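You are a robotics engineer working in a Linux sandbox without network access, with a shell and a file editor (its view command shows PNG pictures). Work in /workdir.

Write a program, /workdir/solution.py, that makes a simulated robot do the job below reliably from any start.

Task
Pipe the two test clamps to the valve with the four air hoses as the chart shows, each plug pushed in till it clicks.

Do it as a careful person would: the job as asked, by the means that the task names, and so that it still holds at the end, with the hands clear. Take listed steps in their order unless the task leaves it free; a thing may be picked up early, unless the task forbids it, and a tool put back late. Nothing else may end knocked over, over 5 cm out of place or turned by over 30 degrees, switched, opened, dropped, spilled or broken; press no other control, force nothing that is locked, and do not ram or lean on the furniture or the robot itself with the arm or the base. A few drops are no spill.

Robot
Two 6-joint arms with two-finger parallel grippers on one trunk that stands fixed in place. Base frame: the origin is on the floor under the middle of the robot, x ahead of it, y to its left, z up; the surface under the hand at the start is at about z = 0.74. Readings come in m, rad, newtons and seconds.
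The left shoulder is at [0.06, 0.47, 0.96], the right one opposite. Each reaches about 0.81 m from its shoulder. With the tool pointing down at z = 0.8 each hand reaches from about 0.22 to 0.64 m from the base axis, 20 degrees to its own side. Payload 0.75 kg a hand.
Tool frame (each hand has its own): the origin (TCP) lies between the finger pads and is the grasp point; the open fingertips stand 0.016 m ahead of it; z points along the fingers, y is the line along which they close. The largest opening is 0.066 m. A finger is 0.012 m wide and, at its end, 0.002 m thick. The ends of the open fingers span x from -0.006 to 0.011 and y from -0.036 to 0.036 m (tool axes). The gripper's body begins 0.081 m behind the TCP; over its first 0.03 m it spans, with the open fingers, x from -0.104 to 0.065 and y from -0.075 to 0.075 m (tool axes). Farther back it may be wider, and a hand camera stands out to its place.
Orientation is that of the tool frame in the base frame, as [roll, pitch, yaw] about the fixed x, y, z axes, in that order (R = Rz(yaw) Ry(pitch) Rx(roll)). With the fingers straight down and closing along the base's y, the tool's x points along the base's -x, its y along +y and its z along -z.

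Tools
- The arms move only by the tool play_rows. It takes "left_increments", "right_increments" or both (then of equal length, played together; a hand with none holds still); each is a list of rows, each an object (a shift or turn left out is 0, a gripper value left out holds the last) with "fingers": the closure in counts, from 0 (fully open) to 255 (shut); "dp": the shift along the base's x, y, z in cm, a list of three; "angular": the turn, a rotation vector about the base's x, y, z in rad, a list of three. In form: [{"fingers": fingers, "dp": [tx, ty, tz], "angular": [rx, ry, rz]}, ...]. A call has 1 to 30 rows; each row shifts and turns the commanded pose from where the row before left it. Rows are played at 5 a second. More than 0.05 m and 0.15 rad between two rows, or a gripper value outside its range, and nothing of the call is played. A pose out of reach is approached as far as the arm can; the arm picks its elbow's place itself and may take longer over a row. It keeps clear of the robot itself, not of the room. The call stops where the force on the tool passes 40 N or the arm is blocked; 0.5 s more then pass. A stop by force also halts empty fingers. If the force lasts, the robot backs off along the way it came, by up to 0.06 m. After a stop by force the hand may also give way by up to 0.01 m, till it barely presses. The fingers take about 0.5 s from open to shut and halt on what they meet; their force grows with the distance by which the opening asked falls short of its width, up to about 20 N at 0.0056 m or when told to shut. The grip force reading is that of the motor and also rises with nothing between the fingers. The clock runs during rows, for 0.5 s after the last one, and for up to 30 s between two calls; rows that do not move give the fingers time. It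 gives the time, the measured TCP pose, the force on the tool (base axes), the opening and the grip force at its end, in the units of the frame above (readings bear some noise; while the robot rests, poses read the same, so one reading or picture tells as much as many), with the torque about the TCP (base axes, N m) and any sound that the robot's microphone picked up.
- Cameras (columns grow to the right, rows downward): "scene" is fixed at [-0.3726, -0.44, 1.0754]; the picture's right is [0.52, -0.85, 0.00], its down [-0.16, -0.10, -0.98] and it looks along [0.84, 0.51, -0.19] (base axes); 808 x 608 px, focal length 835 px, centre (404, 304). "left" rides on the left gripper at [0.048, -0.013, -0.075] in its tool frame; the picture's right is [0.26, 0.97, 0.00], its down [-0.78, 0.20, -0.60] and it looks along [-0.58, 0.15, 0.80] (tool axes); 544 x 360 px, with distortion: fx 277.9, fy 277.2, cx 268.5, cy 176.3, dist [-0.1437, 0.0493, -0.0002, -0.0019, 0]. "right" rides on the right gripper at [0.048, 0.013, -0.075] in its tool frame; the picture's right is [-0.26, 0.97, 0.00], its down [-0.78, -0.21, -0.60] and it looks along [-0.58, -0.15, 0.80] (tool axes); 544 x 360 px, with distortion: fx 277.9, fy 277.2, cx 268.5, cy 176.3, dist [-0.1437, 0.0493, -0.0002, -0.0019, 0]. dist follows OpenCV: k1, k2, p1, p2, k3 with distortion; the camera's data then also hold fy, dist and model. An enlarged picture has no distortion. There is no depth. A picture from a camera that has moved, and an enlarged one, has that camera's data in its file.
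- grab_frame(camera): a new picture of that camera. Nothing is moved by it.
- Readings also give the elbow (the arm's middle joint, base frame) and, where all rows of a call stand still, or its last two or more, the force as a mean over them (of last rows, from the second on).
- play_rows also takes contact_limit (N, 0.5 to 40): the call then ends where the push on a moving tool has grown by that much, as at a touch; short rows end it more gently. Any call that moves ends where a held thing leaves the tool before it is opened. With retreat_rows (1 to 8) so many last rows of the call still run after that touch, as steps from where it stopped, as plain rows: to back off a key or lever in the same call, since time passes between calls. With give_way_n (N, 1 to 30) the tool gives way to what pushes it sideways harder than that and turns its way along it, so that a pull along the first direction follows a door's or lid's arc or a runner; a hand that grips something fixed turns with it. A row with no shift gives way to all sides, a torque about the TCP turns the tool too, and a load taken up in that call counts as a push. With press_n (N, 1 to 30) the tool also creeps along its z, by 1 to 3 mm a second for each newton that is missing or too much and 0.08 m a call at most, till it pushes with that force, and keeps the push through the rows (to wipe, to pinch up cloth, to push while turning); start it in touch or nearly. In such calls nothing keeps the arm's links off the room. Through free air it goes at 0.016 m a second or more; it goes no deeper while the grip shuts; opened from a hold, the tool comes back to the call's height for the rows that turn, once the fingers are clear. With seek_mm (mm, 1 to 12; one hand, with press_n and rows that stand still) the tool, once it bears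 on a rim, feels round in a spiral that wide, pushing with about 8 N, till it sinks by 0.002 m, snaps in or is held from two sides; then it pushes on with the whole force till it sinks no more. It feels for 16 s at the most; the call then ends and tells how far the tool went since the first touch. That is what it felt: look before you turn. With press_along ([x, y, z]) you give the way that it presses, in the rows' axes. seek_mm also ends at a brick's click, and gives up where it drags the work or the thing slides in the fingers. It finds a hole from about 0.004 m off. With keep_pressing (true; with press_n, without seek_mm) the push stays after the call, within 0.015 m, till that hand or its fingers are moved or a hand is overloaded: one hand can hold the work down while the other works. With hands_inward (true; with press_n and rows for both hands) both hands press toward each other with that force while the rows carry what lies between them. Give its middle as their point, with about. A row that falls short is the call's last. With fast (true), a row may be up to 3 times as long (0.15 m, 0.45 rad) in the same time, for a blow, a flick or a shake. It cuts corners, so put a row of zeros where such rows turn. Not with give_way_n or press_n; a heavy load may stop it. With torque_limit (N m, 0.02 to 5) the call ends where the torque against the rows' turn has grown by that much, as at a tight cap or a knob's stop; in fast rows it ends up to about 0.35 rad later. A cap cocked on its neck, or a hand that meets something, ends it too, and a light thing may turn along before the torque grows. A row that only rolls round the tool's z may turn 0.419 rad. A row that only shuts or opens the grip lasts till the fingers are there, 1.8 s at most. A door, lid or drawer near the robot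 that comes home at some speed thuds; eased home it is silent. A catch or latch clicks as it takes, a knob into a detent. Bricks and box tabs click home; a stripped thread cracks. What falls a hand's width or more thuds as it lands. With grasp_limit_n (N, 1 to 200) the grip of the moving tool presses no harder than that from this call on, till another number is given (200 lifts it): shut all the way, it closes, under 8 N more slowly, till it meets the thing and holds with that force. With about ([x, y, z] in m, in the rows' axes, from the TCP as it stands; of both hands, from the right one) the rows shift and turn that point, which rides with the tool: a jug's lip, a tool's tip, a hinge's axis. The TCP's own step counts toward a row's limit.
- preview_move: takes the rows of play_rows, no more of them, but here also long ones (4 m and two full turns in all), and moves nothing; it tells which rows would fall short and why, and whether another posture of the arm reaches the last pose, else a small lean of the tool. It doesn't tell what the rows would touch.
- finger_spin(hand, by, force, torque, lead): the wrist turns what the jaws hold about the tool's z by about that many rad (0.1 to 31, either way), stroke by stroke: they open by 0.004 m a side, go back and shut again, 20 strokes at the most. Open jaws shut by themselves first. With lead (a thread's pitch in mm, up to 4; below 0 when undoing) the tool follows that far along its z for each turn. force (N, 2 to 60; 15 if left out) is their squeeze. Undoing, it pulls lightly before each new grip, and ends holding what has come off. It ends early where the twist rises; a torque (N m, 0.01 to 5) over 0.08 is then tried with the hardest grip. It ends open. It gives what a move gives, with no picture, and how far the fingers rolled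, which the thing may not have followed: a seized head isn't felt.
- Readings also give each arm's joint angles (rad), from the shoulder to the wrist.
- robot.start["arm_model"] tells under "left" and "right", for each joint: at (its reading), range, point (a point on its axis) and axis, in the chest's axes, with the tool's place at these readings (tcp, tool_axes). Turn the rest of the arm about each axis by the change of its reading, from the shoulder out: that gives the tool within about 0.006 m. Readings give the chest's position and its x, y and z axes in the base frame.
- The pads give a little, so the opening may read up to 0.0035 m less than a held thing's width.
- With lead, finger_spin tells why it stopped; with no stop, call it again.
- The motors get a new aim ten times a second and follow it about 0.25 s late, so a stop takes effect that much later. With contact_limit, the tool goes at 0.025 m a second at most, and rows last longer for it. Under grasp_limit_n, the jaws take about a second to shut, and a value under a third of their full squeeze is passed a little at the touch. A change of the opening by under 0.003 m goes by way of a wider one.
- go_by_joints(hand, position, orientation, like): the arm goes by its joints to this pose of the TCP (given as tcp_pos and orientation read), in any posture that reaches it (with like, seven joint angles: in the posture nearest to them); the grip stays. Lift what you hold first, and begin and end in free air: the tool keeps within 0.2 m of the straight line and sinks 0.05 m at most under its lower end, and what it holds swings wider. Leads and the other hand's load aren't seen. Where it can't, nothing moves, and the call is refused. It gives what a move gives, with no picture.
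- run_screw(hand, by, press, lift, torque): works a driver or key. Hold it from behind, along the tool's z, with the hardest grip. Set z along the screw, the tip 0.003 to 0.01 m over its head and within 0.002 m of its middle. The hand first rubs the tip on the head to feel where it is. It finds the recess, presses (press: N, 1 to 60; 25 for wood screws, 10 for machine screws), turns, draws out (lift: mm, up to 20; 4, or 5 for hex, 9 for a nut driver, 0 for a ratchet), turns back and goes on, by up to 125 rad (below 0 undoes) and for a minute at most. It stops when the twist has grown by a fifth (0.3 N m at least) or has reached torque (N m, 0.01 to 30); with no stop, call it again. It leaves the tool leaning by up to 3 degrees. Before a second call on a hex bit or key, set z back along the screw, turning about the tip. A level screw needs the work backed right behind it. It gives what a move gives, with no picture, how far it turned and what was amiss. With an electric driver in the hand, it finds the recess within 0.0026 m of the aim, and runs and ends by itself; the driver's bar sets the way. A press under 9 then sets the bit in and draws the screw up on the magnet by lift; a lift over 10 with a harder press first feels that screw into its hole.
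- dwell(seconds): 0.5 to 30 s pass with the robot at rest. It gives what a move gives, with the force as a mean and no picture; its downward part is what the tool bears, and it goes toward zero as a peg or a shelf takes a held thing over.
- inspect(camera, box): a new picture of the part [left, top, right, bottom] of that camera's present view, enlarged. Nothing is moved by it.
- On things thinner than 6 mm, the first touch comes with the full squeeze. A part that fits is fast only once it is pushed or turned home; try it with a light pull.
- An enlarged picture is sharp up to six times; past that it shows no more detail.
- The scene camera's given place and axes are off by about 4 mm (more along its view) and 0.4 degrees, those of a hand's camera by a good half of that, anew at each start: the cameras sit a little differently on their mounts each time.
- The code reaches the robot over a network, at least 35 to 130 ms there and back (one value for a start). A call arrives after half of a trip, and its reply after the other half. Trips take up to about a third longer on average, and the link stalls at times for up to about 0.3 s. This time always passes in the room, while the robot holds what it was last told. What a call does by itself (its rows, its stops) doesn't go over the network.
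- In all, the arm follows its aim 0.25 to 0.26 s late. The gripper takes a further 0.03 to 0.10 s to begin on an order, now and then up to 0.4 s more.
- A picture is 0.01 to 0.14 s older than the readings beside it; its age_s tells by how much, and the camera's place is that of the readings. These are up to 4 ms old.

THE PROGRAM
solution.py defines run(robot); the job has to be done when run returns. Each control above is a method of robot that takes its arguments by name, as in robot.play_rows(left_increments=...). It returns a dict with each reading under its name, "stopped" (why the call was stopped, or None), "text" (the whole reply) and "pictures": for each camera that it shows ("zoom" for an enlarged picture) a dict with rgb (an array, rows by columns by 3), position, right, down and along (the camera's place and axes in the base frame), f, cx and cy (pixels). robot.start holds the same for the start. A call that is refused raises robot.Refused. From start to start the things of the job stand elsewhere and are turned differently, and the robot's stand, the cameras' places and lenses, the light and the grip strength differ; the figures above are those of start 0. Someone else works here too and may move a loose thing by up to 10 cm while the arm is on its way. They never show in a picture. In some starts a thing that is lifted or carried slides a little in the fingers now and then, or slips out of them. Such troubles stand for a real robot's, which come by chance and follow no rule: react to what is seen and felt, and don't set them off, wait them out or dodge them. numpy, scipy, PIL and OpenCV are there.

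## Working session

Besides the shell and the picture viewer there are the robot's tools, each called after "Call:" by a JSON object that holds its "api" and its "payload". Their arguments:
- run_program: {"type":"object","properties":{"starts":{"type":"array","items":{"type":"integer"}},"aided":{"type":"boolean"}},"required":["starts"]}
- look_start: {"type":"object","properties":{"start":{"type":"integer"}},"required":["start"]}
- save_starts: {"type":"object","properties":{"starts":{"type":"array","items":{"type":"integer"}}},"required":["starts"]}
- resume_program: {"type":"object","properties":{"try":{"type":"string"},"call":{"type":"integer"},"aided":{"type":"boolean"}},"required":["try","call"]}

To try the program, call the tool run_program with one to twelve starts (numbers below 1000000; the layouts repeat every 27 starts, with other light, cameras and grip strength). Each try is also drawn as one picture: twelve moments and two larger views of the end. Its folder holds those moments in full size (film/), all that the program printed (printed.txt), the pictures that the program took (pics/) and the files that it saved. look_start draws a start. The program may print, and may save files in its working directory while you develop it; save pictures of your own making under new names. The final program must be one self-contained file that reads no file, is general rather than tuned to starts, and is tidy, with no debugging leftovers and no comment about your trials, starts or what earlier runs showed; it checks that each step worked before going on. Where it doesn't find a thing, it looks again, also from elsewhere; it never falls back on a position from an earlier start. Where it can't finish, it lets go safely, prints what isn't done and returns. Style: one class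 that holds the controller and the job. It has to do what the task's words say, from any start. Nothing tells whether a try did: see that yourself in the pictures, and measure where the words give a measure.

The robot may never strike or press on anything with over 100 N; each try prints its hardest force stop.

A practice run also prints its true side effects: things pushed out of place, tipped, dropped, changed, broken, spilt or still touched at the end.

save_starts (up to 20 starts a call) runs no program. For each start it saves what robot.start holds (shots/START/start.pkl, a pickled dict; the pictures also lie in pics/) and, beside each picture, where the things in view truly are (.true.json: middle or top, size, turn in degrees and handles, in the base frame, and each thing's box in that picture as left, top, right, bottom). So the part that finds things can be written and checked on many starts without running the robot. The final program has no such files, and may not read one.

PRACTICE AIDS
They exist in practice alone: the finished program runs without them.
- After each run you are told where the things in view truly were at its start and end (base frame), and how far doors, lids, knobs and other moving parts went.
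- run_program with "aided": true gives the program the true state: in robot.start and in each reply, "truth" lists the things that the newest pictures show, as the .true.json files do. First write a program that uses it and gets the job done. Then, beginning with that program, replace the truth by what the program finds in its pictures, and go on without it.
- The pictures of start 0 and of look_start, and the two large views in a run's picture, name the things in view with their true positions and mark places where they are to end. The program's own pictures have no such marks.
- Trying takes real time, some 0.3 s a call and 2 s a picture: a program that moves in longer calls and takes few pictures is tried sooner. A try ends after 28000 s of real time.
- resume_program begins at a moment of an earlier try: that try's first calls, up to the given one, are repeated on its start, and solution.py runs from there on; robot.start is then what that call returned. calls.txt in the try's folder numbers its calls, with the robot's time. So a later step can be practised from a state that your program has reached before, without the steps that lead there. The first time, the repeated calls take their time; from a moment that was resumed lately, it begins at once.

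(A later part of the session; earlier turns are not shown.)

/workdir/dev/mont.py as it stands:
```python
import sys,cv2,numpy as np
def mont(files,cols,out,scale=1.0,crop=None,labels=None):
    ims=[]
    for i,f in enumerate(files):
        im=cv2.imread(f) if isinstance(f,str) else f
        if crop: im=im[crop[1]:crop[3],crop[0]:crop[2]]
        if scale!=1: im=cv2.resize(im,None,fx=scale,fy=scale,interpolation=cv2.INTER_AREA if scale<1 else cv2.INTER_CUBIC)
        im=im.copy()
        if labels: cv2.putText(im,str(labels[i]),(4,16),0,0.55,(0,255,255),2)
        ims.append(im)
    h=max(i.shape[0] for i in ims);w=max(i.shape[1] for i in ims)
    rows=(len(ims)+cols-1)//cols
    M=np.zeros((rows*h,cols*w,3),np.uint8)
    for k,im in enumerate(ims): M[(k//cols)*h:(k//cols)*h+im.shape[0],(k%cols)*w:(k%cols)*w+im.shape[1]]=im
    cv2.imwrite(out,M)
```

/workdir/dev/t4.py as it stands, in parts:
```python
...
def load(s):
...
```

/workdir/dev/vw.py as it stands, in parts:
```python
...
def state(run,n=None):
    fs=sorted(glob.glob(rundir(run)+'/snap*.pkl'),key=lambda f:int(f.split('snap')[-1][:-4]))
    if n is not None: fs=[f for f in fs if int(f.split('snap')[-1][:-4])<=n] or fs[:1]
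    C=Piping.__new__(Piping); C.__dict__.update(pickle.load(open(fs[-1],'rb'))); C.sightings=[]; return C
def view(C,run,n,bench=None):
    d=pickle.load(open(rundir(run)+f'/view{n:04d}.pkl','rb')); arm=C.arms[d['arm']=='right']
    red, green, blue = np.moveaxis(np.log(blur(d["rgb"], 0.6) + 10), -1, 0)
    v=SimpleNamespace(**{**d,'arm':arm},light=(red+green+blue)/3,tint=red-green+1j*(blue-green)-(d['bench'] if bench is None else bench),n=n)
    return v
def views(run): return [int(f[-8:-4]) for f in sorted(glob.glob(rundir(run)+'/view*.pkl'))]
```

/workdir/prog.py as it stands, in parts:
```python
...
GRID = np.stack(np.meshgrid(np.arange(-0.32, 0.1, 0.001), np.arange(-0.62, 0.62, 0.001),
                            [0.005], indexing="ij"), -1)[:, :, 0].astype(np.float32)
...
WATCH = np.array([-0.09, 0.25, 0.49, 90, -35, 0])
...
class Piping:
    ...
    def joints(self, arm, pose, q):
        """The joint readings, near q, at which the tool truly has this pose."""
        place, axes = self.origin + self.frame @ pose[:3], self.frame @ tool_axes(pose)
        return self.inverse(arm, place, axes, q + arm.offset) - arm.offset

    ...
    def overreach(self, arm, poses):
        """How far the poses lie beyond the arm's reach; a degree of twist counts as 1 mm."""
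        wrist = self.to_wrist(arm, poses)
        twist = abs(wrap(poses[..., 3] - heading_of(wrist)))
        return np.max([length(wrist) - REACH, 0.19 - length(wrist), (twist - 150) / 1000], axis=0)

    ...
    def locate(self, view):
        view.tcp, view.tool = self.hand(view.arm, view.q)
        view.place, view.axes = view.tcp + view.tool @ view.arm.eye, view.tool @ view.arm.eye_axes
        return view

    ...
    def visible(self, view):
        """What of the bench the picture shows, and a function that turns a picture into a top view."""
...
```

```bash
cd /workdir && cat dev/tracer.py && cat solution.py && ls && ls dev && cat dev/sm.py
```

```text
"""dev harness: runs prog.Piping with logging, overlays, snapshots"""
import sys,os,time,pickle,traceback,importlib
sys.path[:0]=['/workdir','/workdir/dev']
import prog
from prog import *
np.set_printoptions(precision=1,suppress=True,linewidth=220)
BG={'blue':(255,80,0),'black':(0,0,0),'green':(0,170,0),'red':(0,0,255),'brass':(0,200,255)}
MM=np.array([1000,1000,1000,1,1,1])
def px(p): return (int((p[1]-GRID[0,0,1])*1000),int((p[0]-GRID[0,0,0])*1000))
class Rec:
    def __init__(s,robot,n=0): s._r=robot; s.start=robot.start; s.Refused=robot.Refused; s.log=[]; s.n=n; s.truth=[]; s.rgb=None
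    def __getattr__(s,k):
        f=getattr(s._r,k)
        def g(**kw):
            r=f(**kw); s.n+=1
            if r.get('pictures'): s.rgb=list(r['pictures'].values())[0]['rgb']; s.truth=r.get('truth') or []
            t=r.get('text','')
            for l in t.split('\n'):
                if 'heard' in l: P('   HEARD',l)
                elif k not in('inspect','grab_frame') and not l.startswith(('time:','left_','right_','chest ','left joints allow','right joints allow','stopped in')): P('   TEXT',l)
            if r.get('stopped'): P('   STOPPED',r['stopped'])
            return r
        return g
OUT=None; RB=None
def P(*a):
    if OUT: print(f'[{RB.n}]',*a,file=OUT,flush=True)
def overlay(view,parts,col,im):
    k=im.shape[1]/view.light.shape[1]
    for m,pts in parts:
        cv2.polylines(im,[cv2.convexHull(np.rint(((project(view,pts)+.5)*k-.5)*16).astype(np.int32))],True,col,1,cv2.LINE_AA,4)
_fit=prog.fit_outline
def fit(view,maps,parts_of,start,*a,**k):
    r=_fit(view,maps,parts_of,start,*a,**k); x=r[0]
    if OUT:
        im=np.ascontiguousarray(view.rgb[...,::-1]); overlay(view,parts_of(start),(0,255,255),im); overlay(view,parts_of(x),(255,0,255),im)
        cv2.putText(im,'%.2f'%r[1],(480,20),0,.6,(255,255,255),2); cv2.imwrite(f'v{RB.n:04d}_fit.jpg',im)
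    return r
prog.fit_outline=fit
class T(Piping):
    def picture(s,arm,*a,**k):
        v=super().picture(arm,*a,**k); v.rgb=s.robot.rgb; v.n=s.robot.n; v.truth=s.robot.truth
        pickle.dump(v if 0 else dict(q=v.q,gap=v.gap,arm=arm.name,lens=v.lens,tcp=v.tcp,tool=v.tool,place=v.place,axes=v.axes,bench=arm.bench,eye=arm.eye,eye_axes=arm.eye_axes,truth=v.truth,origin=s.origin,frame=s.frame,rgb=v.rgb),open(f'view{v.n:04d}.pkl','wb'))
        return v
    def true_plugs(s,view,colour):
        return [((np.array(t['centre'])-s.origin)@s.frame,t['yaw']+90) for t in view.truth if t['name']==colour+' hose plug']
    def find_rig(s):
        super().find_rig(); P('rig',s.origin*1000,heading_of(s.frame[:,0]).round(1),'edge',s.edge,[np.degrees(a.offset) for a in s.arms],[np.round(a.bench,2) for a in s.arms])
    def draw(s,views):
        im=np.full(GRID.shape,150,np.uint8); known=np.zeros(GRID.shape[:2],bool)
        for v in views:
            f=v.seen&~known; im[f]=255
            for n in v.masks: im[f&v.masks[n]]=BG[n]
            known|=v.seen
        return im
    def overview(s,*a):
        s.snap(); P('ROUND t',round(s.reply['time']),'fitted',len(s.fitted)); V=super().overview(*a); s._im=s.draw(V); s._imn=s.robot.n; s.save(); return V
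    def save(s): cv2.imwrite(f'v{s._imn:04d}_top.png',s._im[::-1,::-1][40:])
    def scene(s,views,colour,*a,**k):
        S=super().scene(views,colour,*a,**k)
        im=s._im if len(views)>1 else s.draw(views)
        for p in S.plugs: cv2.line(im,px(p.place),px(p.place[:2]+.05*along(p.heading)),(255,0,255),2)
        for p in S.bits: cv2.circle(im,px(p.place),1,(0,255,255),-1)
        if len(views)>1: s.save()
        else: cv2.imwrite(f'v{s.robot.n:04d}_near.png',im[::-1,::-1])
        P('  scene',colour,len(views),[(np.round(p.place[:2]*1000),int(p.heading),round(float(p.score),2)) for p in S.plugs],len(S.bits),'| true',list({(*np.round(p[:3]*1000).astype(int).tolist(),int(wrap(h))) for v in views for p,h in s.true_plugs(v,colour)}))
        return S
    def plan_tow(s,*a,**k):
        t=time.time(); r=super().plan_tow(*a,**k); g,goal=r[:2]
        P('  tow plan',g.arm.name,'r',g.spot.radius,g.pose*MM,'open',round(g.opening*1000),'cost',round(g.cost,2),'->',goal*MM,round(time.time()-t,1))
        cv2.arrowedLine(s._im,px(g.pose),px(goal),(0,120,255),2,tipLength=.05); s.save(); return r
    def look_closely(s,*a,**k):
        g=super().look_closely(*a,**k); P('  close',g.pose*MM,'open',round(g.opening*1000),'cost',round(g.cost,2)); return g
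    def take(s,grip,*a,**k):
        cv2.circle(s._im,px(grip.pose),16,(0,120,255),2); s.save(); P(' take',grip.arm.name,grip.spot.radius,grip.pose*MM,'cost',round(grip.cost,2)); g=super().take(grip,*a,**k)
        P('  taken err',(grip.arm.taken_from-g.pose)*MM,'gap',round(grip.arm.gap*1000,1)); return g
    def measure_held(s,arm,*a,**k):
        t=time.time(); r=super().measure_held(arm,*a,**k); P('  held',r[:5]*[1000,1000,1000,1,1],'port',r[5:]*1000,'pose',s.pose(arm)*MM,'gap',round(arm.gap*1000,1),round(time.time()-t,1)); return r
    def aim(s,arm,aims,*a,**k):
        super().aim(arm,aims,*a,**k)
        if getattr(s,'_verbose',0): P('     ',(s.pose(arm)-s.unwound(arm,s._ref))*MM,'F',arm.force,'gap',round(arm.gap*1000,1),'tip',s.true_tip(arm))
    def true_tip(s,arm):
        tcp=s.origin+s.frame@s.pose(arm)[:3]
        ts=[t for t in s.reply.get('truth') or [] if 'plug' in t['name'] and length(np.array(t['centre'])-tcp)<0.025]
        if not ts: return None
        t=ts[0]; o=np.array([min((.435,.485,.535),key=lambda v:abs(v-s.origin[0])),min((-.04,.01,.05),key=lambda v:abs(v-s.origin[1])),.74])
        c=np.array(t['centre']); port=min(ROW+o,key=lambda p:length(p-c)); h=wrap(t['yaw']+90)
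        return np.r_[(c+np.r_[.0285*along(h),0]-port)*1000,h]
    def verbose(s,f,*a,**k):
        s._verbose=1
        try: return f(*a,**k)
        finally: s._verbose=0
    def touch_down(s,arm,pose,*a,**k):
        s._ref=pose; n=s.robot.n; r=super().touch_down(arm,pose,*a,**k); P('  down in',s.robot.n-n); return r
    def push(s,arm,mouth,*a,**k):
        s._ref=mouth; P('  push from',(s.pose(arm)-mouth)*MM,'mouth',mouth*MM,'F',arm.force); r=s.verbose(super().push,arm,mouth,*a,**k); P('  pushed',r); return r
    def let_go(s,arm,*a,**k):
        P('  let go',arm.name,s.pose(arm)*MM,'gap',round(arm.gap*1000,1)); super().let_go(arm,*a,**k)
    def recover(s):
        P('  RECOVER',repr(sys.exc_info()[1])); super().recover()
    def attempt(s,step,*a):
        P('ATTEMPT',step.__name__,[getattr(x,'colour',x) for x in a if isinstance(x,str) or hasattr(x,'anchors')]); return super().attempt(step,*a)
    def shot(s,tag=''):
        r=s.robot.grab_frame(camera='scene'); cv2.imwrite(f'v{s.robot.n:04d}_scene.jpg',r['pictures']['scene']['rgb'][...,::-1])
        P('  shot',tag,[(t['name'].split()[0],*np.round(((np.array(t['centre'])-s.origin)@s.frame)*1000).astype(int).tolist(),int(wrap(t['yaw']+90))) for t in r.get('truth') or [] if 'plug' in t['name']])
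    def snap(s):
        d={k:v for k,v in s.__dict__.items() if k not in('robot','sightings','_im')}; d['reply']={k:v for k,v in d['reply'].items() if k!='pictures'}
        pickle.dump(d,open(f'snap{s.robot.n}.pkl','wb'))
def main(robot,script=None,resume=None):
    global OUT,RB
    OUT=open('out.txt','w'); RB=Rec(robot,resume[1] if resume else 0); t0=time.time()
    try:
        if resume:
            C=T.__new__(T); C.__dict__.update(pickle.load(open(f'/workdir/runs/{resume[0]}/snap{resume[1]}.pkl','rb'))); C.robot=RB; C.sightings=[]
            for a in C.arms: a.__dict__.setdefault('limits',(np.array([[-3.05433, 3.05433], [-1.81514, 1.22173], [0.03491, 3.10669], [-3.05433, 3.05433], [-1.8326, 2.19911], [-3.05433, 3.05433]])+[.1,-.1]).T)
        else: C=T(RB)
        script(C) if script else C.work()
        P('END fitted',C.fitted,'t',C.reply['time'],'real',round(time.time()-t0)); print('fitted',len(C.fitted))
    except BaseException:
        P(traceback.format_exc()); print(traceback.format_exc()[-600:])
import sys; sys.path[:0]=['/workdir','/workdir/dev']
import tracer
from tracer import *
def script(C):
    arm=C.arms[1]
    for name,roll in [('A2',5),('B2',0),('BELT SHUT',0)]:
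        layout=np.r_[0.002, 0, 0.0103, TILT, 0, PORTS[name]-[0.02,0,0]]
        C.move(arm,C.over_bench(C.in_line(layout,roll,.055)),C.in_line(layout,roll,.04))
        tracer.P(name,np.round(arm.q,2).tolist())
        for d in (0.033, 0.027, 0.022, 0.018, 0.014, 0.011, 0.008, 0.006, 0.004,0.002,0,-.002,-.004,-.006):
            q0,a0=arm.q,arm.aim; goal=C.in_line(layout,roll,d); qg=C.joints(arm,goal,arm.q)
            C.move(arm,goal)
            tracer.P('err',((C.pose(arm)-goal)*MM)[:3],'want',((qg-q0)*1000)[:3],'daim',((arm.aim-a0)*1000)[:3],'dq',((arm.q-q0)*1000)[:3],'lag',((arm.aim-arm.q)*1000))
        q0=arm.q; C.reply=C.robot.dwell(seconds=1); C.read(arm); tracer.P('creep',(arm.q-q0)*1000)
def run(robot): tracer.main(robot,script,resume=('022_start0',51))
__pycache__
dev
pics
prog.py
runs
shots
solution.py
src
start0
tmp
__pycache__
an1.py
an2.py
an3.py
an4.py
an5.py
an6.py
an7.py
an8.py
bias.py
lab.py
lg.py
mont.py
plot.py
pm.py
rec.py
sm.py
t1.py
t2.py
t3.py
t4.py
t5.py
t6.py
t7.py
tracer.py
vm.py
vw.py
import sys,glob,re
# one-line story per run
for run in sorted(glob.glob('/workdir/runs/'+sys.argv[1]+'*'),key=lambda r:int(r.split('start')[-1])):
    o=[]; last=''
    for l in open(run+'/out.txt'):
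        m=re.match(r'\[(\d+)\]',l); n=m.group(1) if m else ''
        m=re.search(r"ATTEMPT (\w+) \[(.*)\]",l)
        if m: a=m.group(2).replace("'",'').split(', '); o.append(f"{n}:"+('~'+a[0] if m.group(1)=='tow' else a[-1].replace(' ','')))
        m=re.match(r"\[\d+\]       \[ *(\S+).*F \[ *(\S+)",l)
        if m: last=m.groups()
        if 'HEARD' in l: o.append('(%d,%d)'%tuple(round(float(x)) for x in last) if 'snap' in l and 0 else '' if 'snap' in l else '<'+l.split('heard:')[-1].strip()+'>')
        if 'pushed' in l: o.append(('' if 'True' in l else 'FAIL')+'(%d,%d)'%tuple(round(float(x)) for x in last))
        if 'RECOVER' in l: o.append('!'+l.split('Error')[-1].strip()[6:70])
        if 'END' in l: o.append('END '+str(l.count('('))+' '+l.split(']')[-1].strip())
        if 'Error' in l and 'RECOVER' not in l: o.append(l.strip()[:100])
    print(run.split('/')[-1],' '.join(x for x in o if x))
```

View /workdir/start0/pics/000_scene.png

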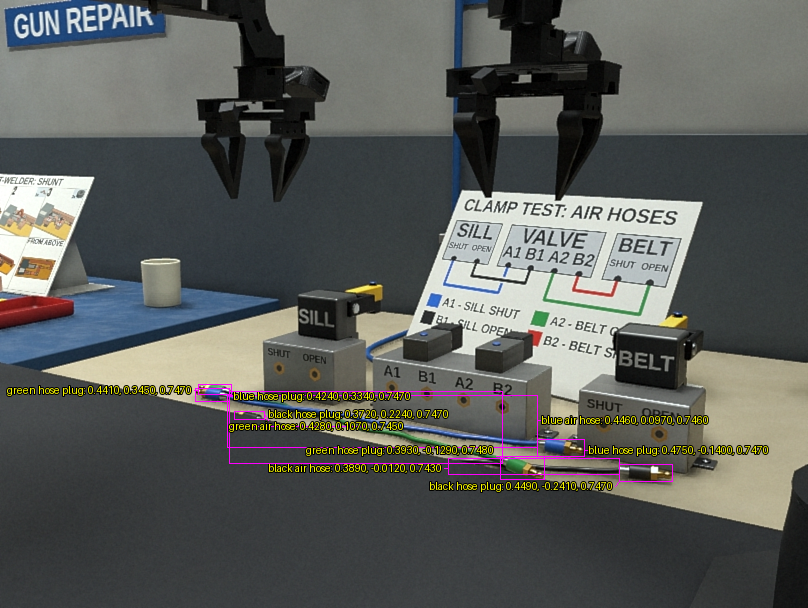

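```bash
cd /workdir && ls runs | tr '\n' ' ' && ls runs/021_start*/ | head -30 && cat dev/vm.py && cat dev/vw.py && cat dev/lg.py
```

```text
002_start1 004_start0 005_start0 005_start2 005_start29 006_start0 007_start0 008_start0 009_start0 010_start0 011_start0 011_start10 011_start16 011_start20 011_start21 011_start5 012_start0 013_start0 014_start0 015_start0 015_start1 015_start2 015_start3 016_start1 016_start2 017_start0 017_start1 017_start2 017_start3 017_start4 017_start5 018_start5 019_start5 020_start1 020_start2 020_start5 021_start1 021_start3 022_start0 022_start3 023_start0 024_start0 runs/021_start1/:
calls.txt
film
film.png
out.txt
pics
printed.txt
snap28.pkl
snap49.pkl
solution.py
v0032_top.png
v0036_fit.jpg
v0036_near.png
v0054_scene.jpg
v0056_scene.jpg
v0061_scene.jpg
v0063_scene.jpg
v0067_scene.jpg
v0069_scene.jpg
v0074_scene.jpg
v0076_scene.jpg
v0081_scene.jpg
v0083_scene.jpg
v0088_scene.jpg
v0090_scene.jpg
v0096_scene.jpg
v0102_scene.jpg
v0107_scene.jpg
v0113_scene.jpg
v0119_scene.jpg
import sys,glob,os; sys.path.insert(0,'/workdir/dev')
from mont import mont
import cv2
# vm.py run pattern [slice] cols width
run=sys.argv[1]; run=sorted(glob.glob('/workdir/runs/'+run+'*'))[-1]
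fs=sorted(glob.glob(run+'/'+sys.argv[2]))
sel=eval('fs'+sys.argv[3]) if sys.argv[3].startswith('[') else [f for f in fs if ''.join(c for c in os.path.basename(f) if c.isdigit()).lstrip('0') in sys.argv[3].split(',')]
cols=int(sys.argv[4]); w=int(sys.argv[5]); ims=[]
for f in sel:
    im=cv2.imread(f); k=w/im.shape[1]; ims.append(cv2.resize(im,None,fx=k,fy=k,interpolation=cv2.INTER_AREA))
mont(ims,cols,'/workdir/tmp/p1.png',1,None,[os.path.basename(f)[:-4] for f in sel])
import sys,glob,pickle; sys.path[:0]=['/workdir','/workdir/dev']
from prog import *
from mont import mont
np.set_printoptions(precision=1,suppress=True,linewidth=220)
def rundir(r): return sorted(glob.glob('/workdir/runs/'+r+'*'))[-1]
def state(run,n=None):
    fs=sorted(glob.glob(rundir(run)+'/snap*.pkl'),key=lambda f:int(f.split('snap')[-1][:-4]))
    if n is not None: fs=[f for f in fs if int(f.split('snap')[-1][:-4])<=n] or fs[:1]
    C=Piping.__new__(Piping); C.__dict__.update(pickle.load(open(fs[-1],'rb'))); C.sightings=[]; return C
def view(C,run,n,bench=None):
    d=pickle.load(open(rundir(run)+f'/view{n:04d}.pkl','rb')); arm=C.arms[d['arm']=='right']
    red, green, blue = np.moveaxis(np.log(blur(d["rgb"], 0.6) + 10), -1, 0)
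    v=SimpleNamespace(**{**d,'arm':arm},light=(red+green+blue)/3,tint=red-green+1j*(blue-green)-(d['bench'] if bench is None else bench),n=n)
    return v
def views(run): return [int(f[-8:-4]) for f in sorted(glob.glob(rundir(run)+'/view*.pkl'))]
import sys,glob,re
# compact log: lg.py run [from to] [v]
for run in sorted(glob.glob('/workdir/runs/'+sys.argv[1]+'*' if '_' not in sys.argv[1] else '/workdir/runs/'+sys.argv[1])):
    print('==',run.split('/')[-1]); a,b=(int(sys.argv[2]),int(sys.argv[3])) if len(sys.argv)>3 else (0,99999); verbose='v' in sys.argv[2:]; last=None; n=0
    for l in open(run+'/out.txt'):
        m=re.match(r'\[(\d+)\]',l); n=int(m.group(1)) if m else n
        if not a<=n<=b: continue
        l=re.sub(r' +',' ',l.rstrip().replace('array(','').replace('np.complex64','')).replace('[ ','[').replace(' ]',']').replace('. ',' ').replace('.]',']').replace(']),','],').replace('.,',',')
        if not verbose:
            if re.match(r'\[\d+\] \[',l): last=l; continue
            if ' scene ' in l or 'down in' in l: continue
            if last and ('HEARD' in l or 'pushed' in l): print(last); last=None
        print(l[:200])
```

```bash
cd /workdir && cat runs/021_start1/solution.py && cat dev/mont.py && python3 - <<'E'
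import sys,glob,cv2; sys.path.insert(0,'dev')
from mont import mont
ims=[]
for s in range(6):
    f=sorted(glob.glob(f'runs/017_start{s}/v*top.png'))[0]; im=cv2.imread(f); ims.append(cv2.resize(im,None,fx=.6,fy=.6,interpolation=cv2.INTER_AREA))
mont(ims,2,'tmp/p1.png',1,None,[str(i) for i in range(6)])
E
```

```text
import sys; sys.path[:0]=['/workdir','/workdir/dev']
import tracer
from tracer import *
def script(C):
    C.find_rig()
    V=C.overview(0)
    colour='blue'; S=C.scene(V,colour); p=max(S.plugs,key=lambda p:p.place[1])
    grip=C.grips(S.arm,S,[p],True)[0]
    arm=C.take(grip,colour).arm; m=arm.mirror; C.snap()
    yp=0.025
    p=C.pose(arm)*m
    C.move(arm,np.r_[p[0],p[1]-0.1,0.3,p[3],20,0],np.array([-0.08,0.4,0.5,80,40,0]),np.array([-0.04,0.4,0.5,0,45,0]),pace=0.02)
    def tail():
        r=C.robot.grab_frame(camera='scene'); cv2.imwrite(f'v{C.robot.n:04d}_scene.jpg',r['pictures']['scene']['rgb'][...,::-1])
        return [(*np.round(((np.array(t['centre'])-C.origin)@C.frame)*1000).astype(int).tolist(),int(wrap(t['yaw']+90))) for t in r.get('truth') or [] if t['name']=='blue hose plug' and t['centre'][1]>C.origin[1]+C.pose(arm)[1]+0.05]
    end=[[-0.075,0,0.06,0,20,0],[-0.045,0,0.052,0,20,0]]
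    variants={
     'a':[[-0.06,.33,.5,-90,40,0],[-0.06,.2,.38,-90,30,0],[-0.08,.05,.24,-90,25,0],[-0.1,-.04,.12,-70,20,0],[-0.09,-.03,.08,-35,20,0]],
     'b':[[-0.02,.33,.5,-105,40,0],[-0.05,.2,.38,-105,30,0],[-0.1,.05,.24,-105,25,0],[-0.15,-.05,.12,-90,20,0],[-0.11,-.04,.08,-40,20,0]],
     'c':[[-0.04,.33,.5,-70,40,0],[-0.05,.2,.38,-70,30,0],[-0.06,.07,.25,-60,25,0],[-0.07,0,.15,-40,20,0]],
     'd':[[-0.04,.30,.5,-90,40,0],[-0.05,.15,.38,-90,30,0],[-0.06,.03,.26,-70,25,0],[-0.06,0,.18,0,20,0]],
     'e':[[-0.04,.30,.5,-90,40,0],[-0.05,.15,.38,-90,30,0],[-0.08,0,.2,-90,25,0],[-0.14,-.07,.06,-90,20,0],[-0.11,-.05,.06,-45,20,0]],
     'f':[[-0.04,.38,.5,-90,40,0],[-0.05,.25,.38,-90,30,0],[-0.07,.1,.24,-90,25,0],[-0.08,.0,.1,-70,20,0]],
    }
    for rep in range(2):
      for k,way in variants.items():
        way=[np.array(w)+[0,yp,0,0,0,0] for w in way+end]
        C.move(arm,*way[:3],pace=0.02); t1=tail() if rep==0 else ''
        C.move(arm,*way[3:],pace=0.02); tracer.P(k,t1,tail())
        C.move(arm,way[-2],np.array([-0.08,0.15,0.3,-45,30,0]),np.array([-0.04,0.4,0.5,0,45,0]),pace=0.02)
    tracer.P(arm.gap)
def run(robot): tracer.main(robot,script)
import sys,cv2,numpy as np
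def mont(files,cols,out,scale=1.0,crop=None,labels=None):
    ims=[]
    for i,f in enumerate(files):
        im=cv2.imread(f) if isinstance(f,str) else f
        if crop: im=im[crop[1]:crop[3],crop[0]:crop[2]]
        if scale!=1: im=cv2.resize(im,None,fx=scale,fy=scale,interpolation=cv2.INTER_AREA if scale<1 else cv2.INTER_CUBIC)
        im=im.copy()
        if labels: cv2.putText(im,str(labels[i]),(4,16),0,0.55,(0,255,255),2)
        ims.append(im)
    h=max(i.shape[0] for i in ims);w=max(i.shape[1] for i in ims)
    rows=(len(ims)+cols-1)//cols
    M=np.zeros((rows*h,cols*w,3),np.uint8)
    for k,im in enumerate(ims): M[(k//cols)*h:(k//cols)*h+im.shape[0],(k%cols)*w:(k%cols)*w+im.shape[1]]=im
    cv2.imwrite(out,M)
```

View /workdir/tmp/p1.png

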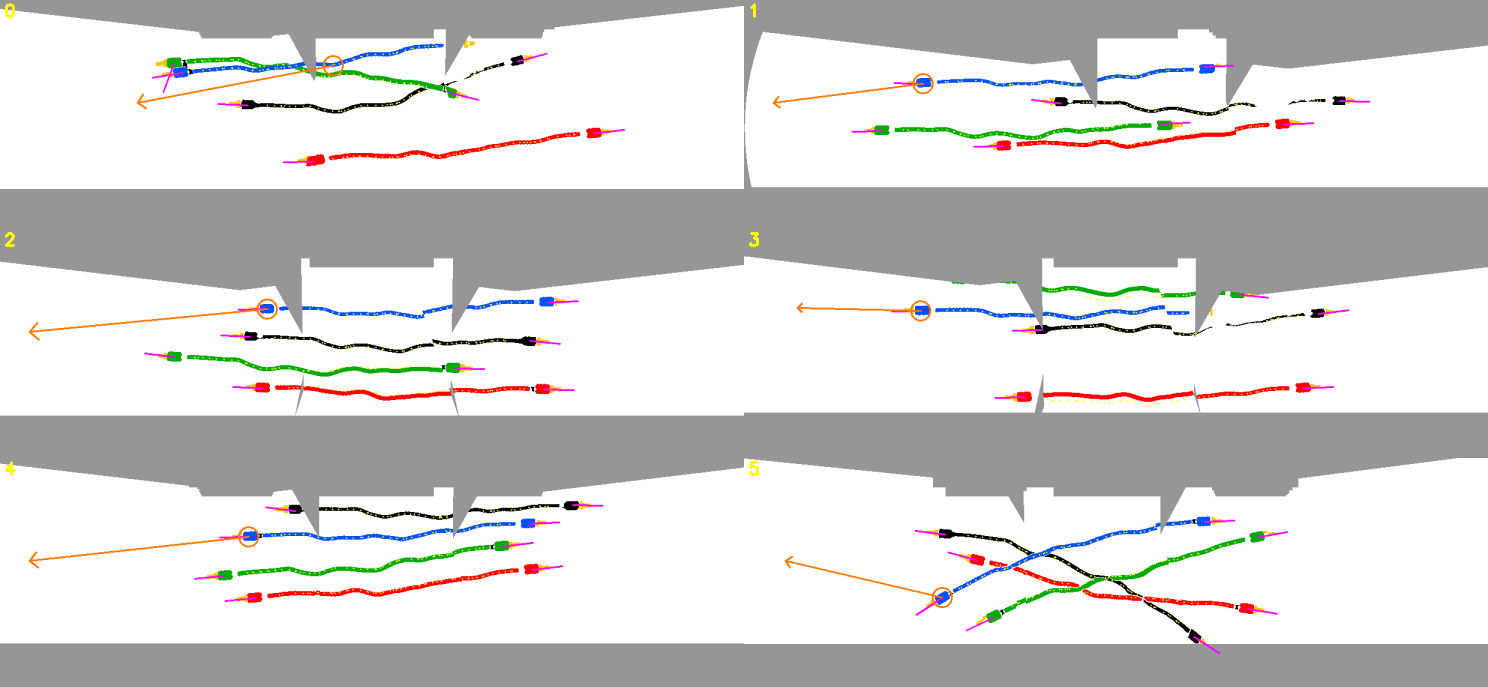

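```bash
cd /workdir && python3 dev/sm.py 017; python3 dev/sm.py 02; python3 dev/lg.py 022_start0 0 2000 v | head -70
```

```text
017_start0 32:~blue 59:~black 86:~red 112:~green 139:~blue !old on the blue hose where it was seen') 155:~black 182:~green 208:~blue 236:~green 262:B2 (14,-6) 315:BELTSHUT FAIL(-3,2) FAIL(-3,2) FAIL(3,1) !red plug does not click into BELT SHUT') 397:B1 (15,0) 451:~blue 477:BELTSHUT FAIL(-2,0) (15,-3) 548:~black 575:SILLOPEN (14,-7) 627:A1 (16,-4) 680:SILLSHUT !old on the blue hose where it was seen') 696:SILLSHUT (15,0) 748:A2 FAIL(1,2) FAIL(-1,6) FAIL(1,2) !green plug does not click into A2') 830:A2 (17,0) 887:~green !right fingers do not hold what they should') 917:~green !right arm was stopped: stopped in row 3 (right hand): the force  934:~green !green hose offers no hold') END 7 t 1051.9 real 1421
017_start1 32:~blue 59:~black 86:~red 113:~green 140:B1 (15,0) 193:B2 FAIL(0,4) FAIL(0,1) (14,1) 279:BELTSHUT FAIL(2,2) (15,-1) 349:A2 FAIL(1,-2) FAIL(2,-5) (14,2) 441:BELTOPEN (15,-4) 492:~blue 519:A1 (15,2) 573:SILLOPEN FAIL(10,1) FAIL(-2,-1) FAIL(8,-6) !black plug does not click into SILL OPEN') 671:SILLSHUT FAIL(1,-1) (14,-2) 743:SILLOPEN (16,1) END 8 t 768.3 real 1167
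017_start2 32:~blue 60:~black 87:~red 113:~green 140:~black 167:~green 193:~black <thud, thud> 221:B2 (15,6) 274:B1 (16,-2) 330:A2 (14,4) 383:BELTSHUT (15,-6) 430:~black !left fingers do not hold what they should') 461:~green !right fingers do not hold what they should') 494:~black !left fingers do not hold what they should') 525:~green !right fingers do not hold what they should') 556:~black !left fingers do not hold what they should') 587:~green !right fingers do not hold what they should') 618:~black !left fingers do not hold what they should') 649:~green !right fingers do not hold what they should') 681:~black !left fingers do not hold what they should') 710:~green !right fingers do not hold what they should') 742:~black !left fingers do not hold what they should') 772:~green !right fingers do not hold what they should') 803:~black !left fingers do not hold what they should') END 4 t 1061.3 real 1254
017_start3 32:~blue 59:~black 85:~red 111:~green 138:~red 165:~green 191:A1 FAIL(2,3) FAIL(2,3) FAIL(1,3) !blue plug does not click into A1') 277:B1 FAIL(-3,1) (12,5) 344:~blue 370:SILLOPEN (12,1) 421:B2 (15,-6) 473:BELTSHUT FAIL(2,3) FAIL(-2,0) FAIL(-2,0) !red plug does not click into BELT SHUT') 554:A2 (16,4) 607:BELTSHUT !old on the red hose where it was seen') 623:A1 (14,7) 673:SILLSHUT (14,-1) 724:BELTSHUT FAIL(1,3) (15,-4) 792:~green !right arm was stopped: stopped in row 5 (right hand): the held t 821:~green !old on the green hose where it was seen') 835:BELTOPEN !right arm was stopped: stopped in row 24 (right hand): the force raise RuntimeError(f"the {arm.name} arm was stopped: {self.reply['stopped']}") RuntimeError: the right arm was stopped: stopped in row 24 (right hand): the force on the tool passe !ECOVER',repr(sys.exc_info()[1])); super().recover()
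017_start4 32:~blue 59:~black 86:~red 112:~green 139:A1 !left fingers do not hold what they should') 162:A1 (14,-2) 213:B1 (15,-1) 268:SILLOPEN (15,-1) 319:B2 FAIL(0,4) (14,1) 388:BELTSHUT (13,-5) 439:A2 (14,0) 493:BELTOPEN FAIL(-1,2) FAIL(1,-3) FAIL(-1,-2) !green plug does not click into BELT OPEN') 575:BELTOPEN (14,4) 628:~blue !left fingers do not hold what they should') 657:~blue 686:~blue !old on the blue hose where it was seen') 704:~blue !old on the blue hose where it was seen') 722:~blue !old on the blue hose where it was seen') 736:~blue !blue hose offers no hold') 752:~blue !old on the blue hose where it was seen') END 7 t 903.8 real 1204
017_start5 32:~blue 58:~black 84:~red 111:~green !old on the green hose where it was seen') 127:~green !right fingers do not hold what they should') 156:~green !right arm was stopped: stopped in row 26 (right hand): the force raise RuntimeError(f"the {arm.name} arm was stopped: {self.reply['stopped']}") RuntimeError: the right arm was stopped: stopped in row 26 (right hand): the force on the tool passe !ECOVER',repr(sys.exc_info()[1])); super().recover()
023_start0 <pop> END 0 t 218.2 real 203
024_start0 END 0 t 135.5 real 70
022_start0 (13,6) <pop> (16,0) <pop> FAIL(0,-6) FAIL(-1,2) (15,1) <pop> FAIL(-1,3) END 0 t 225.0 real 381
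020_start1 END 0 t 90.1 real 124
021_start1 END 0 t 317.7 real 535
020_start2 END 0 t 97.4 real 131
022_start3 FAIL(0,-3) (15,-3) <pop> FAIL(0,-3) (16,0) <pop> FAIL(2,2) (14,0) <pop> END 0 t 211.5 real 372
021_start3 END 0 t 317.4 real 520
020_start5 END 0 t 90.2 real 138
== 022_start0
[28] rig [482.1 7.5 740.3] -0.1 edge -0.256 [[1.2, -0.2, 0.2, -1.5, -1.2, -1.9], [-0.1, -0.3, 0.1, 0.7, 0.1, 3.3])] [(0.06-0.16j), (0.01-0.14j)]
[28] ROUND t 53 fitted 0
[32] scene red 4 [([-159, -370], -84, 1.83), ([-208, 103], 96, 1.56)] 60 | true [(-201, 100, 7, 96), (-153, -374, 7, -84)]
[32] take right 0.0075 [-159.1 -368.6 17.1 -84 20 0] cost 0.0
[36] scene red 1 [([-156, -374], -84, 1.78)] 5 | true [(-153, -374, 7, -84)]
[36] close [-155.9 -365.2 17.1 -84.2 20 0] open 25 cost 0.0
[46] down in 9
[48] taken err [3.7 3 5.1 0.5 -0.6 1] gap 13.7
[51] [{'name': 'blue hose plug', 'centre': [0.424, 0.334, 0.747], 'size': [0.015, 0.015, 0.052], 'yaw': 7.0, 'tilt': 90, 'foot_top_z': [0.739, 0.756]}]
[51] PORT B2 0
[55] held [3.1 -1.6 11 20.2 0.9] port [-1.2 -73.5 41.4] pose [-59.5 -72.6 49.7 0.2 20 0.2] gap 13.7 1.5
[58] held [3.1 -1.6 10.9 20.1 0.9] port [-1 -73.4 41.4] pose [-53.8 -72.5 53.2 -0 20.2 -0] gap 13.7 1.8
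[63] tip [-1.5 -1 -3 0]
[63] push from [-3.7 0.6 -1 -0 0.1 0.2] mouth [-33.8 -72.4 52.7 0 20.1 0] F [-4.6 -5.5 0.2]
[64] [-1.1 0.3 0.7 -0.1 0.1 0.2] F [-4.7 -5.8 0.6] gap 13.7 tip [0.5 -1 -2 0]
[65] [1.5 0.9 1.3 0.2 -0 -0] F [-6.5 -7.9 1.7] gap 13.7 tip [3.5 0.5 -1 1]
[66] [2.8 1.2 1.3 0.2 -0.3 0.1] F [-8.6 -8.9 2] gap 13.7 tip [4.5 0 -1 0]
[67] [3.7 1.1 1.2 0.3 -0.3 -0] F [-10.4 -6.9 1.6] gap 13.7 tip [5.5 0 -1 0]
[68] [6.6 0.9 1.2 0.5 -0.3 -0] F [-6.8 -1.3 -0.3] gap 13.7 tip [8.5 0.5 -1 1]
[69] [7.1 0.9 1.2 0.5 -0.3 0.1] F [-10.2 -3.5 1.6] gap 13.7 tip [8.5 0.5 -1 1]
[70] [8.4 1.3 1 0.3 -0.2 -0] F [-16 -6.4 3.4] gap 13.7 tip [9.5 0 -1 0]
[71] [8.6 1.4 1 0.3 -0.2 -0] F [-17.1 -6.6 3.4] gap 13.7 tip [9.5 0 -1 0]
[72] [8.8 1.3 1 0.3 -0.2 -0] F [-15.8 -1.7 2.8] gap 13.7 tip [10.5 0 -1 0]
[73] [9.9 0.6 1.3 0.9 -0.3 -0.2] F [-16.6 -0.6 0.9] gap 13.7 tip [11.5 -0.5 -1 1]
[74] [11.2 0.5 1.3 0.9 -0.2 -0.1] F [-16.2 -0.1 -0.2] gap 13.7 tip [12.5 -0.5 -1 1]
[75] HEARD heard: snap
[75] [12.6 0.7 1.5 0.8 -0.3 -0] F [-17.4 -0.8 -0.7] gap 13.7 tip [13.5 -0.5 -1 1]
[76] [13 0.9 1.4 0.6 -0.2 0.2] F [-19 -2.8 1.5] gap 13.7 tip [14.5 0.5 -1 1]
[77] [12.8 0.9 1.4 1 -0.2 0.1] F [5.9 8.4 0.4] gap 13.7 tip [14.5 0.5 -1 1]
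[77] pushed True
[80] HEARD heard: pop
[82] PORT BELT SHUT 0
[86] held [3 -1.6 10.7 16.1 0.1] port [-0.5 -193.5 41.1] pose [-59.7 -193.7 50.7 0.4 19.9 -0.2] gap 13.7 1.8
[89] held [3.2 -1.6 10.3 16.4 0.3] port [0 -193.5 41.1] pose [-50.1 -191 52.5 0 16.2 0] gap 13.7 1.9
[94] tip [-2.5 -1.5 -3 -1]
[94] push from [-5.5 -0.5 -0.7 0 -0.1 -0] mouth [-31.8 -192.1 51.9 0 16.4 0] F [-3.8 -3.3 0.7]
[95] [-2.8 -0.1 0.1 0 0.1 0] F [-4.4 -4.7 0.4] gap 13.7 tip [-0.5 -1.5 -2 -1]
[96] [-0.7 0.7 0.2 0 -0 0] F [-7.2 -5.3 2.6] gap 13.7 tip [1.5 -0.5 -2 -1]
[97] [-0.4 0.7 0.1 -0 -0.1 0.1] F [-13 -6.1 4.8] gap 13.9 tip [1.5 -0.5 -3 -1]
[98] [2.5 1.2 0.8 0 0.1 0.3] F [-9 -2.6 1.6] gap 13.9 tip [4.5 0 -2 0]
[99] [4.6 1.2 0.8 -0.1 0.2 0.4] F [-8.5 -1.4 1.1] gap 13.9 tip [7.5 0 -1 0]
[100] [5.8 1.3 0.8 -0.2 0.2 0.4] F [-14.7 -5 3.5] gap 13.9 tip [8.5 -0.5 -1 -1]
[101] [5.9 1.3 0.7 -0.2 0.1 0.4] F [-14 -5.3 4.6] gap 13.9 tip [8.5 -0.5 -1 -1]
[102] [6.4 1.3 0.8 0 -0.1 0.3] F [-15.8 -2.3 3.2] gap 13.9 tip [8.5 0 -1 0]
[103] [7.2 0.9 0.8 0.1 -0.1 0.1] F [-17.1 -3.2 4.5] gap 13.9 tip [9.5 0 -1 0]
[104] [7.5 0.8 0.8 0.1 -0.1 0.1] F [-19 -1.6 3.3] gap 13.9 tip [9.5 0 -1 0]
[105] [9 0.8 0.6 0.1 -0.1 0.1] F [-24.3 -4.4 4] gap 14.1 tip [10.5 0 -1 0]
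[106] [11.3 0.9 0.3 0.1 -0.1 0.3] F [-23.7 -3.2 3.9] gap 14.1 tip [10.5 0 -1 0]
[107] HEARD heard: snap
[107] [14.9 0.8 1.2 0.2 0.1 0.3] F [-18.5 -0.4 -0.5] gap 13.9 tip [13.5 0.5 -1 1]
[108] [16.4 0.6 1.1 0.1 0.2 0.3] F [-18.5 -4.2 3.3] gap 13.9 tip [14.5 0.5 -1 1]
[109] [16.3 0.8 1.1 -0 0.3 0.3] F [-0.2 1.5 2.7] gap 13.9 tip [14.5 0 -1 0]
[109] pushed True
[112] HEARD heard: pop
[114] PORT A2 5
[118] held [6.5 -1.6 9.9 10.7 -0.9] port [-0.3 -23.5 40.6] pose [-58.1 -25.2 50.7 -0 16.8 5.1] gap 13.9 1.2
[121] held [6.5 -1.6 10 10.3 -0.8] port [-0.6 -23.4 41.2] pose [-48.3 -24.8 48.6 -0.2 10.2 4.8] gap 13.9 1.3
[126] tip [-3.5 -2.5 -3 -1]
[126] push from [-4.8 -1.6 -0.7 -0.1 -0.1 -0.3] mouth [-28 -22.3 52.3 0 10.3 5] F [-7.1 -8 0.9]
[127] [-3.6 -1.8 -3.2 -0.1 -0.1 -0.4] F [-6.2 -8 1.4] gap 13.9 tip [-2.5 -2.5 -5 -1]
[128] [-2.2 -2.8 -3.3 -0.1 -0.1 -0.4] F [-4.9 -6.3 1.3] gap 13.9 tip [-0.5 -3.5 -5 -1]
[129] [-1.5 -3.2 -3.9 0 -0.1 -0.4] F [-6.3 -7.8 0.6] gap 13.9 tip [-0.5 -3.5 -6 -1]
[130] [-0.6 -3.2 -3.1 -0 -0.5 -0.3] F [-9 -7.7 0.5] gap 13.9 tip [0.5 -3.5 -5 -1]
[131] [-0.3 -3.2 -3 -0.1 -0.7 -0.5] F [-11.5 -6.1 1.5] gap 13.9 tip [0.5 -3.5 -5 -1]
[132] [-0.2 -3.2 -3 -0.2 -0.9 -0.3] F [-15.5 -6.2 1.9] gap 13.9 tip [0.5 -3.5 -5 -1]
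[133] [-0.4 -3.5 -1.5 -0.3 -1.3 -0.4] F [-6.5 -6.5 0.6] gap 13.9 tip [0.5 -4.5 -4 -1]
[133] pushed False
[134] PORT BELT OPEN 0
[138] held [6.5 -1.5 10.1 9.8 -0.7] port [0.2 -253.6 41.1] pose [-55.9 -251.6 50.8 0.2 10 0.1] gap 13.9 1.6
```

```bash
cd /workdir && python3 dev/lg.py 017_start0 678 700 v | grep -v '^\[[0-9]*\] \[' | cut -c1-180 | tail -12; python3 dev/lg.py 017_start3 605 626 v | cut -c1-180 | tail -9; python3 dev/lg.py 017_start5 109 118 v | cut -c1-180 | tail -7; python3 dev/lg.py 017_start4 137 160 v | cut -c1-180 | tail -9; python3 - <<'E'
import sys,glob,cv2,pickle; sys.path.insert(0,'dev')
from mont import mont
ims=[];L=[]
for s,a,b in [(0,680,692),(3,607,620),(5,111,120),(4,139,148)]:
    for f in sorted(glob.glob(f'runs/017_start{s}/v*near.png')):
        n=int(f.split('/v')[-1][:4])
        if a<n<b:
            d=pickle.load(open(f'runs/017_start{s}/view{n:04d}.pkl','rb')); ims.append(cv2.resize(d['rgb'][...,::-1],(450,298))); L.append(f'{s}:{n}')
mont(ims,3,'tmp/p1.png',1,None,L)
E
```

```text
[680] ATTEMPT plug_in ['blue', 'SILL SHUT']
[680] take left 0.0075 [-145.3 453.7 17.1 76 20 0] cost 0.0
[684] scene blue 1 [] 2 | true [(-12, 77, 40, -180), (-142, 459, 9, -105)]
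[684] RECOVER RuntimeError('no hold on the blue hose where it was seen')
[684] let go left [-158.8 440.9 61.6 76.5 19.8 1] gap 27.1
[690] ROUND t 786 fitted 5
[696] scene blue 4 [([-145, 455], 76, 1.94)] 42 | true [(-12, 77, 40, -180), (-142, 459, 9, -105)]
[696] scene green 4 [([-91, -99], 92, 1.83), ([-77, -573], -88, 1.83)] 53 | true [(-85, -95, 8, 91), (-70, -571, 7, -88)]
[696] ATTEMPT plug_in ['blue', 'SILL SHUT']
[696] take left 0.0075 [-145.3 453.7 17.1 76 20 0] cost 0.0
[700] scene blue 1 [([-140, 456], 80, 1.03)] 2 | true [(-12, 77, 40, -180), (-142, 459, 9, -105)]
[700] close [-139.5 453.4 17.1 76.4 20 0] open 25 cost 0.0
[611] scene red 1 [] 2 | true [(-10, -70, 40, 0), (-191, -357, 8, -77)]
[611] RECOVER RuntimeError('no hold on the red hose where it was seen')
[612] let go right [-211.9 -342 61.4 -76 20.5 -0.8] gap 26.9
[617] ROUND t 656 fitted 4
[623] scene blue 4 [([-102, 87], -92, 1.94), ([-108, 567], 88, 1.83)] 60 | true [(-106, 92, 8, -90), (-117, 569, 7, 91)]
[623] scene red 4 [([-205, -356], -76, 1.78)] 36 | true [(-10, -70, 40, 0), (-191, -357, 8, -77)]
[623] scene green 4 [] 26 | true [(-239, -361, 8, -92), (-10, -21, 40, 1)]
[623] ATTEMPT plug_in ['blue', 'A1']
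[623] take left 0.0075 [-102 88.4 17.1 -92 20 0] cost 0.0
[111] scene green 4 [([-73, -237], -76, 2.0), ([-205, 202], 116, 2.0)] 48 | true [(-210, 210, 9, 117), (-80, -247, 9, -75)]
[111] ATTEMPT tow ['green']
[111] tow plan right r 0.0075 [-72.5 -238.9 16 -76 0 0] open 25 cost 0.0 -> [-110 -550 19 277.2 0 0] 1.4
[111] take right 0.0075 [-72.5 -238.9 16 -76 0 0] cost 0.0
[115] scene green 1 [] 0 | true [(-80, -247, 9, -75)]
[115] RECOVER RuntimeError('no hold on the green hose where it was seen')
[116] let go right [-91 -253 71.3 -74.8 1.3 -2.5] gap 26.8
[139] scene green 4 [([-195, -115], 108, 1.89), ([-67, -572], -80, 1.78)] 59 | true [(-80, -574, 8, -81), (-205, -114, 8, 110)]
[139] ATTEMPT plug_in ['blue', 'A1']
[139] take left 0.0075 [-70.8 97.3 17.1 -88 20 0] cost 3.0
[143] scene blue 1 [([-72, 99], -84, 1.49)] 0 | true [(-105, 570, 8, 95), (-74, 95, 7, -87)]
[143] close [-72.9 107.4 17.1 -86.9 20 0] open 22 cost 3.0
[149] down in 5
[150] RECOVER RuntimeError('the left fingers do not hold what they should')
[150] let go left [-69.4 108.8 35.5 -86.6 20.8 0.9] gap 0.0
[156] ROUND t 210 fitted 0
```

View /workdir/tmp/p1.png

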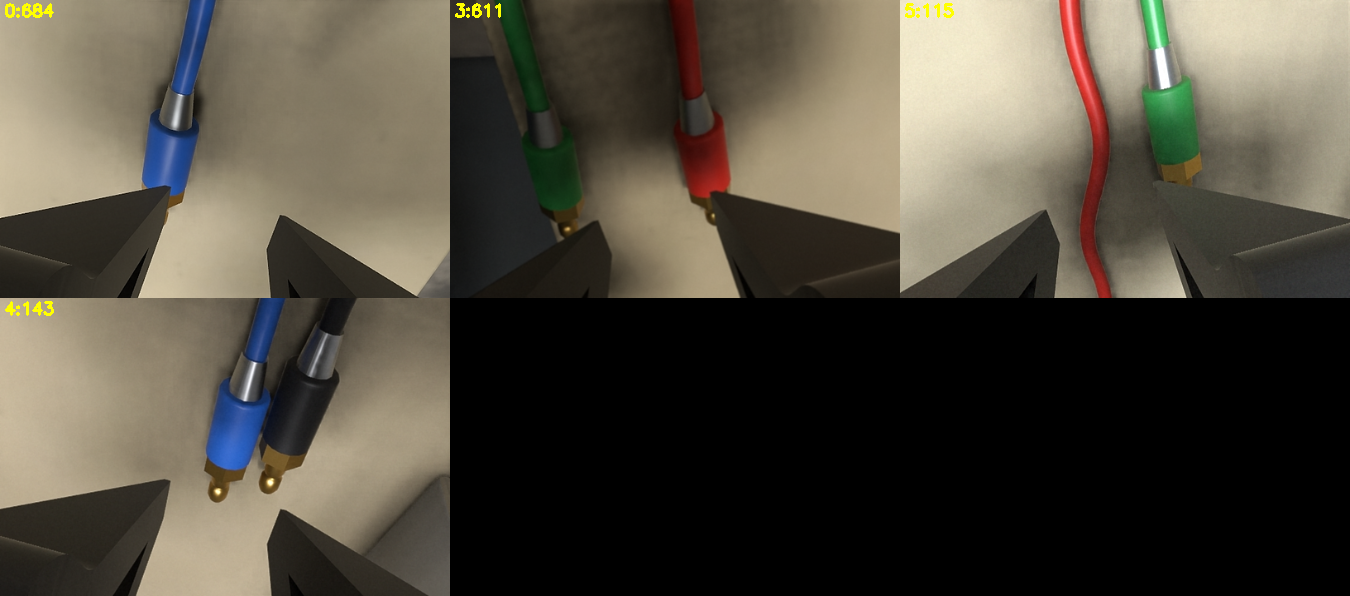

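```bash
cd /workdir && cat > dev/t8.py <<'E'
from vw import *
ims=[];L=[]
for run in ['017_start4','017_start0','017_start3']:
    C=state(run,30); vs=[n for n in views(run) if n>28][:4]
    for roll in (0,1):
        seen=np.zeros(GRID.shape[:2],int)
        for n in vs:
            v=view(C,run,n); arm=v.arm
            pose=WATCH*arm.mirror; back=max(C.origin[0]-0.47,0); pose[:2]-=[back,C.origin[1]]
            if roll: pose[5]=-arm.side*(1+back*110)
            v.q=C.joints(arm,pose,v.q); C.locate(v); seen|=C.visible(v)[0]*(1+(arm.side<0))
        print(run,C.origin.round(3),roll,C.overreach(arm,pose),np.round(v.q,2))
        im=np.array([[120,120,120],[255,200,200],[200,200,255],[255,255,255]],np.uint8)[seen]; im[C.heights>0]//=2
        ims.append(cv2.resize(im[::-1,::-1],None,fx=.5,fy=.5)); L.append(f'{run} {roll}')
mont(ims,2,'/workdir/tmp/p1.png',1,None,L)
E
cd dev && python3 t8.py
```

```text
017_start4 [0.5 0.  0.7] 0 -0.02427005650125047 [0.3 0.  1.1 0.6 1.8 2.1]
017_start4 [0.5 0.  0.7] 1 -0.029163331624190936 [0.3 0.  1.1 0.6 1.8 2.1]
017_start0 [0.5 0.  0.7] 0 -0.02598200133575057 [0.3 0.  1.1 0.6 1.8 2. ]
017_start0 [0.5 0.  0.7] 1 -0.030056338511540104 [0.3 0.  1.1 0.6 1.7 2. ]
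017_start3 [0.5 0.  0.7] 0 -0.027936723105766226 [0.3 0.  1.1 0.6 1.8 2.1]
017_start3 [0.5 0.  0.7] 1 -0.039305377214059106 [ 0.3 -0.1  1.2  0.5  1.6  2. ]
```

View /workdir/tmp/p1.png

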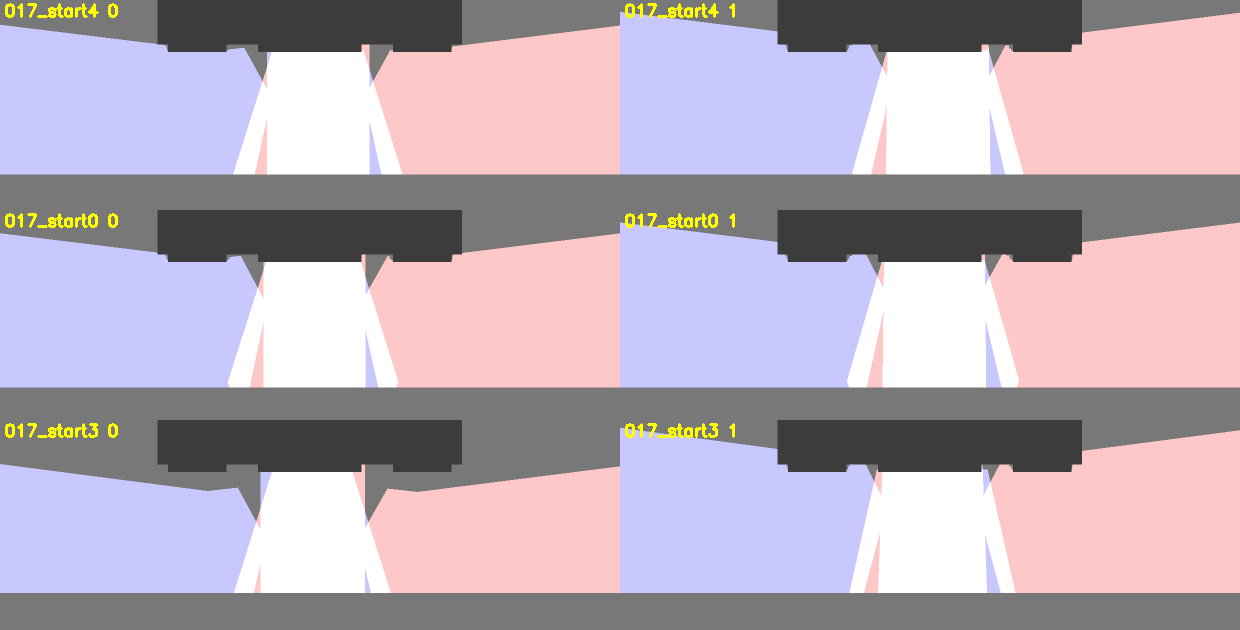

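```bash
cd /workdir/dev && sed -i 's/for roll in (0,1):/for roll in (4,7):/; s/(1+back\*110)/(roll+back*110)/' t8.py && python3 t8.py
```

```text
017_start4 [0.5 0.  0.7] 4 -0.03457660332356749 [ 0.3 -0.   1.1  0.6  1.7  2. ]
017_start4 [0.5 0.  0.7] 7 -0.04024265074624467 [ 0.3 -0.1  1.2  0.5  1.7  2. ]
017_start0 [0.5 0.  0.7] 4 -0.035389787223799374 [ 0.3 -0.   1.1  0.5  1.7  2. ]
017_start0 [0.5 0.  0.7] 7 -0.040352925611866555 [ 0.3 -0.1  1.2  0.5  1.6  1.9]
017_start3 [0.5 0.  0.7] 4 -0.038743241273513335 [ 0.4 -0.1  1.2  0.5  1.6  2. ]
017_start3 [0.5 0.  0.7] 7 -0.038157253065359296 [ 0.4 -0.1  1.3  0.5  1.5  2. ]
```

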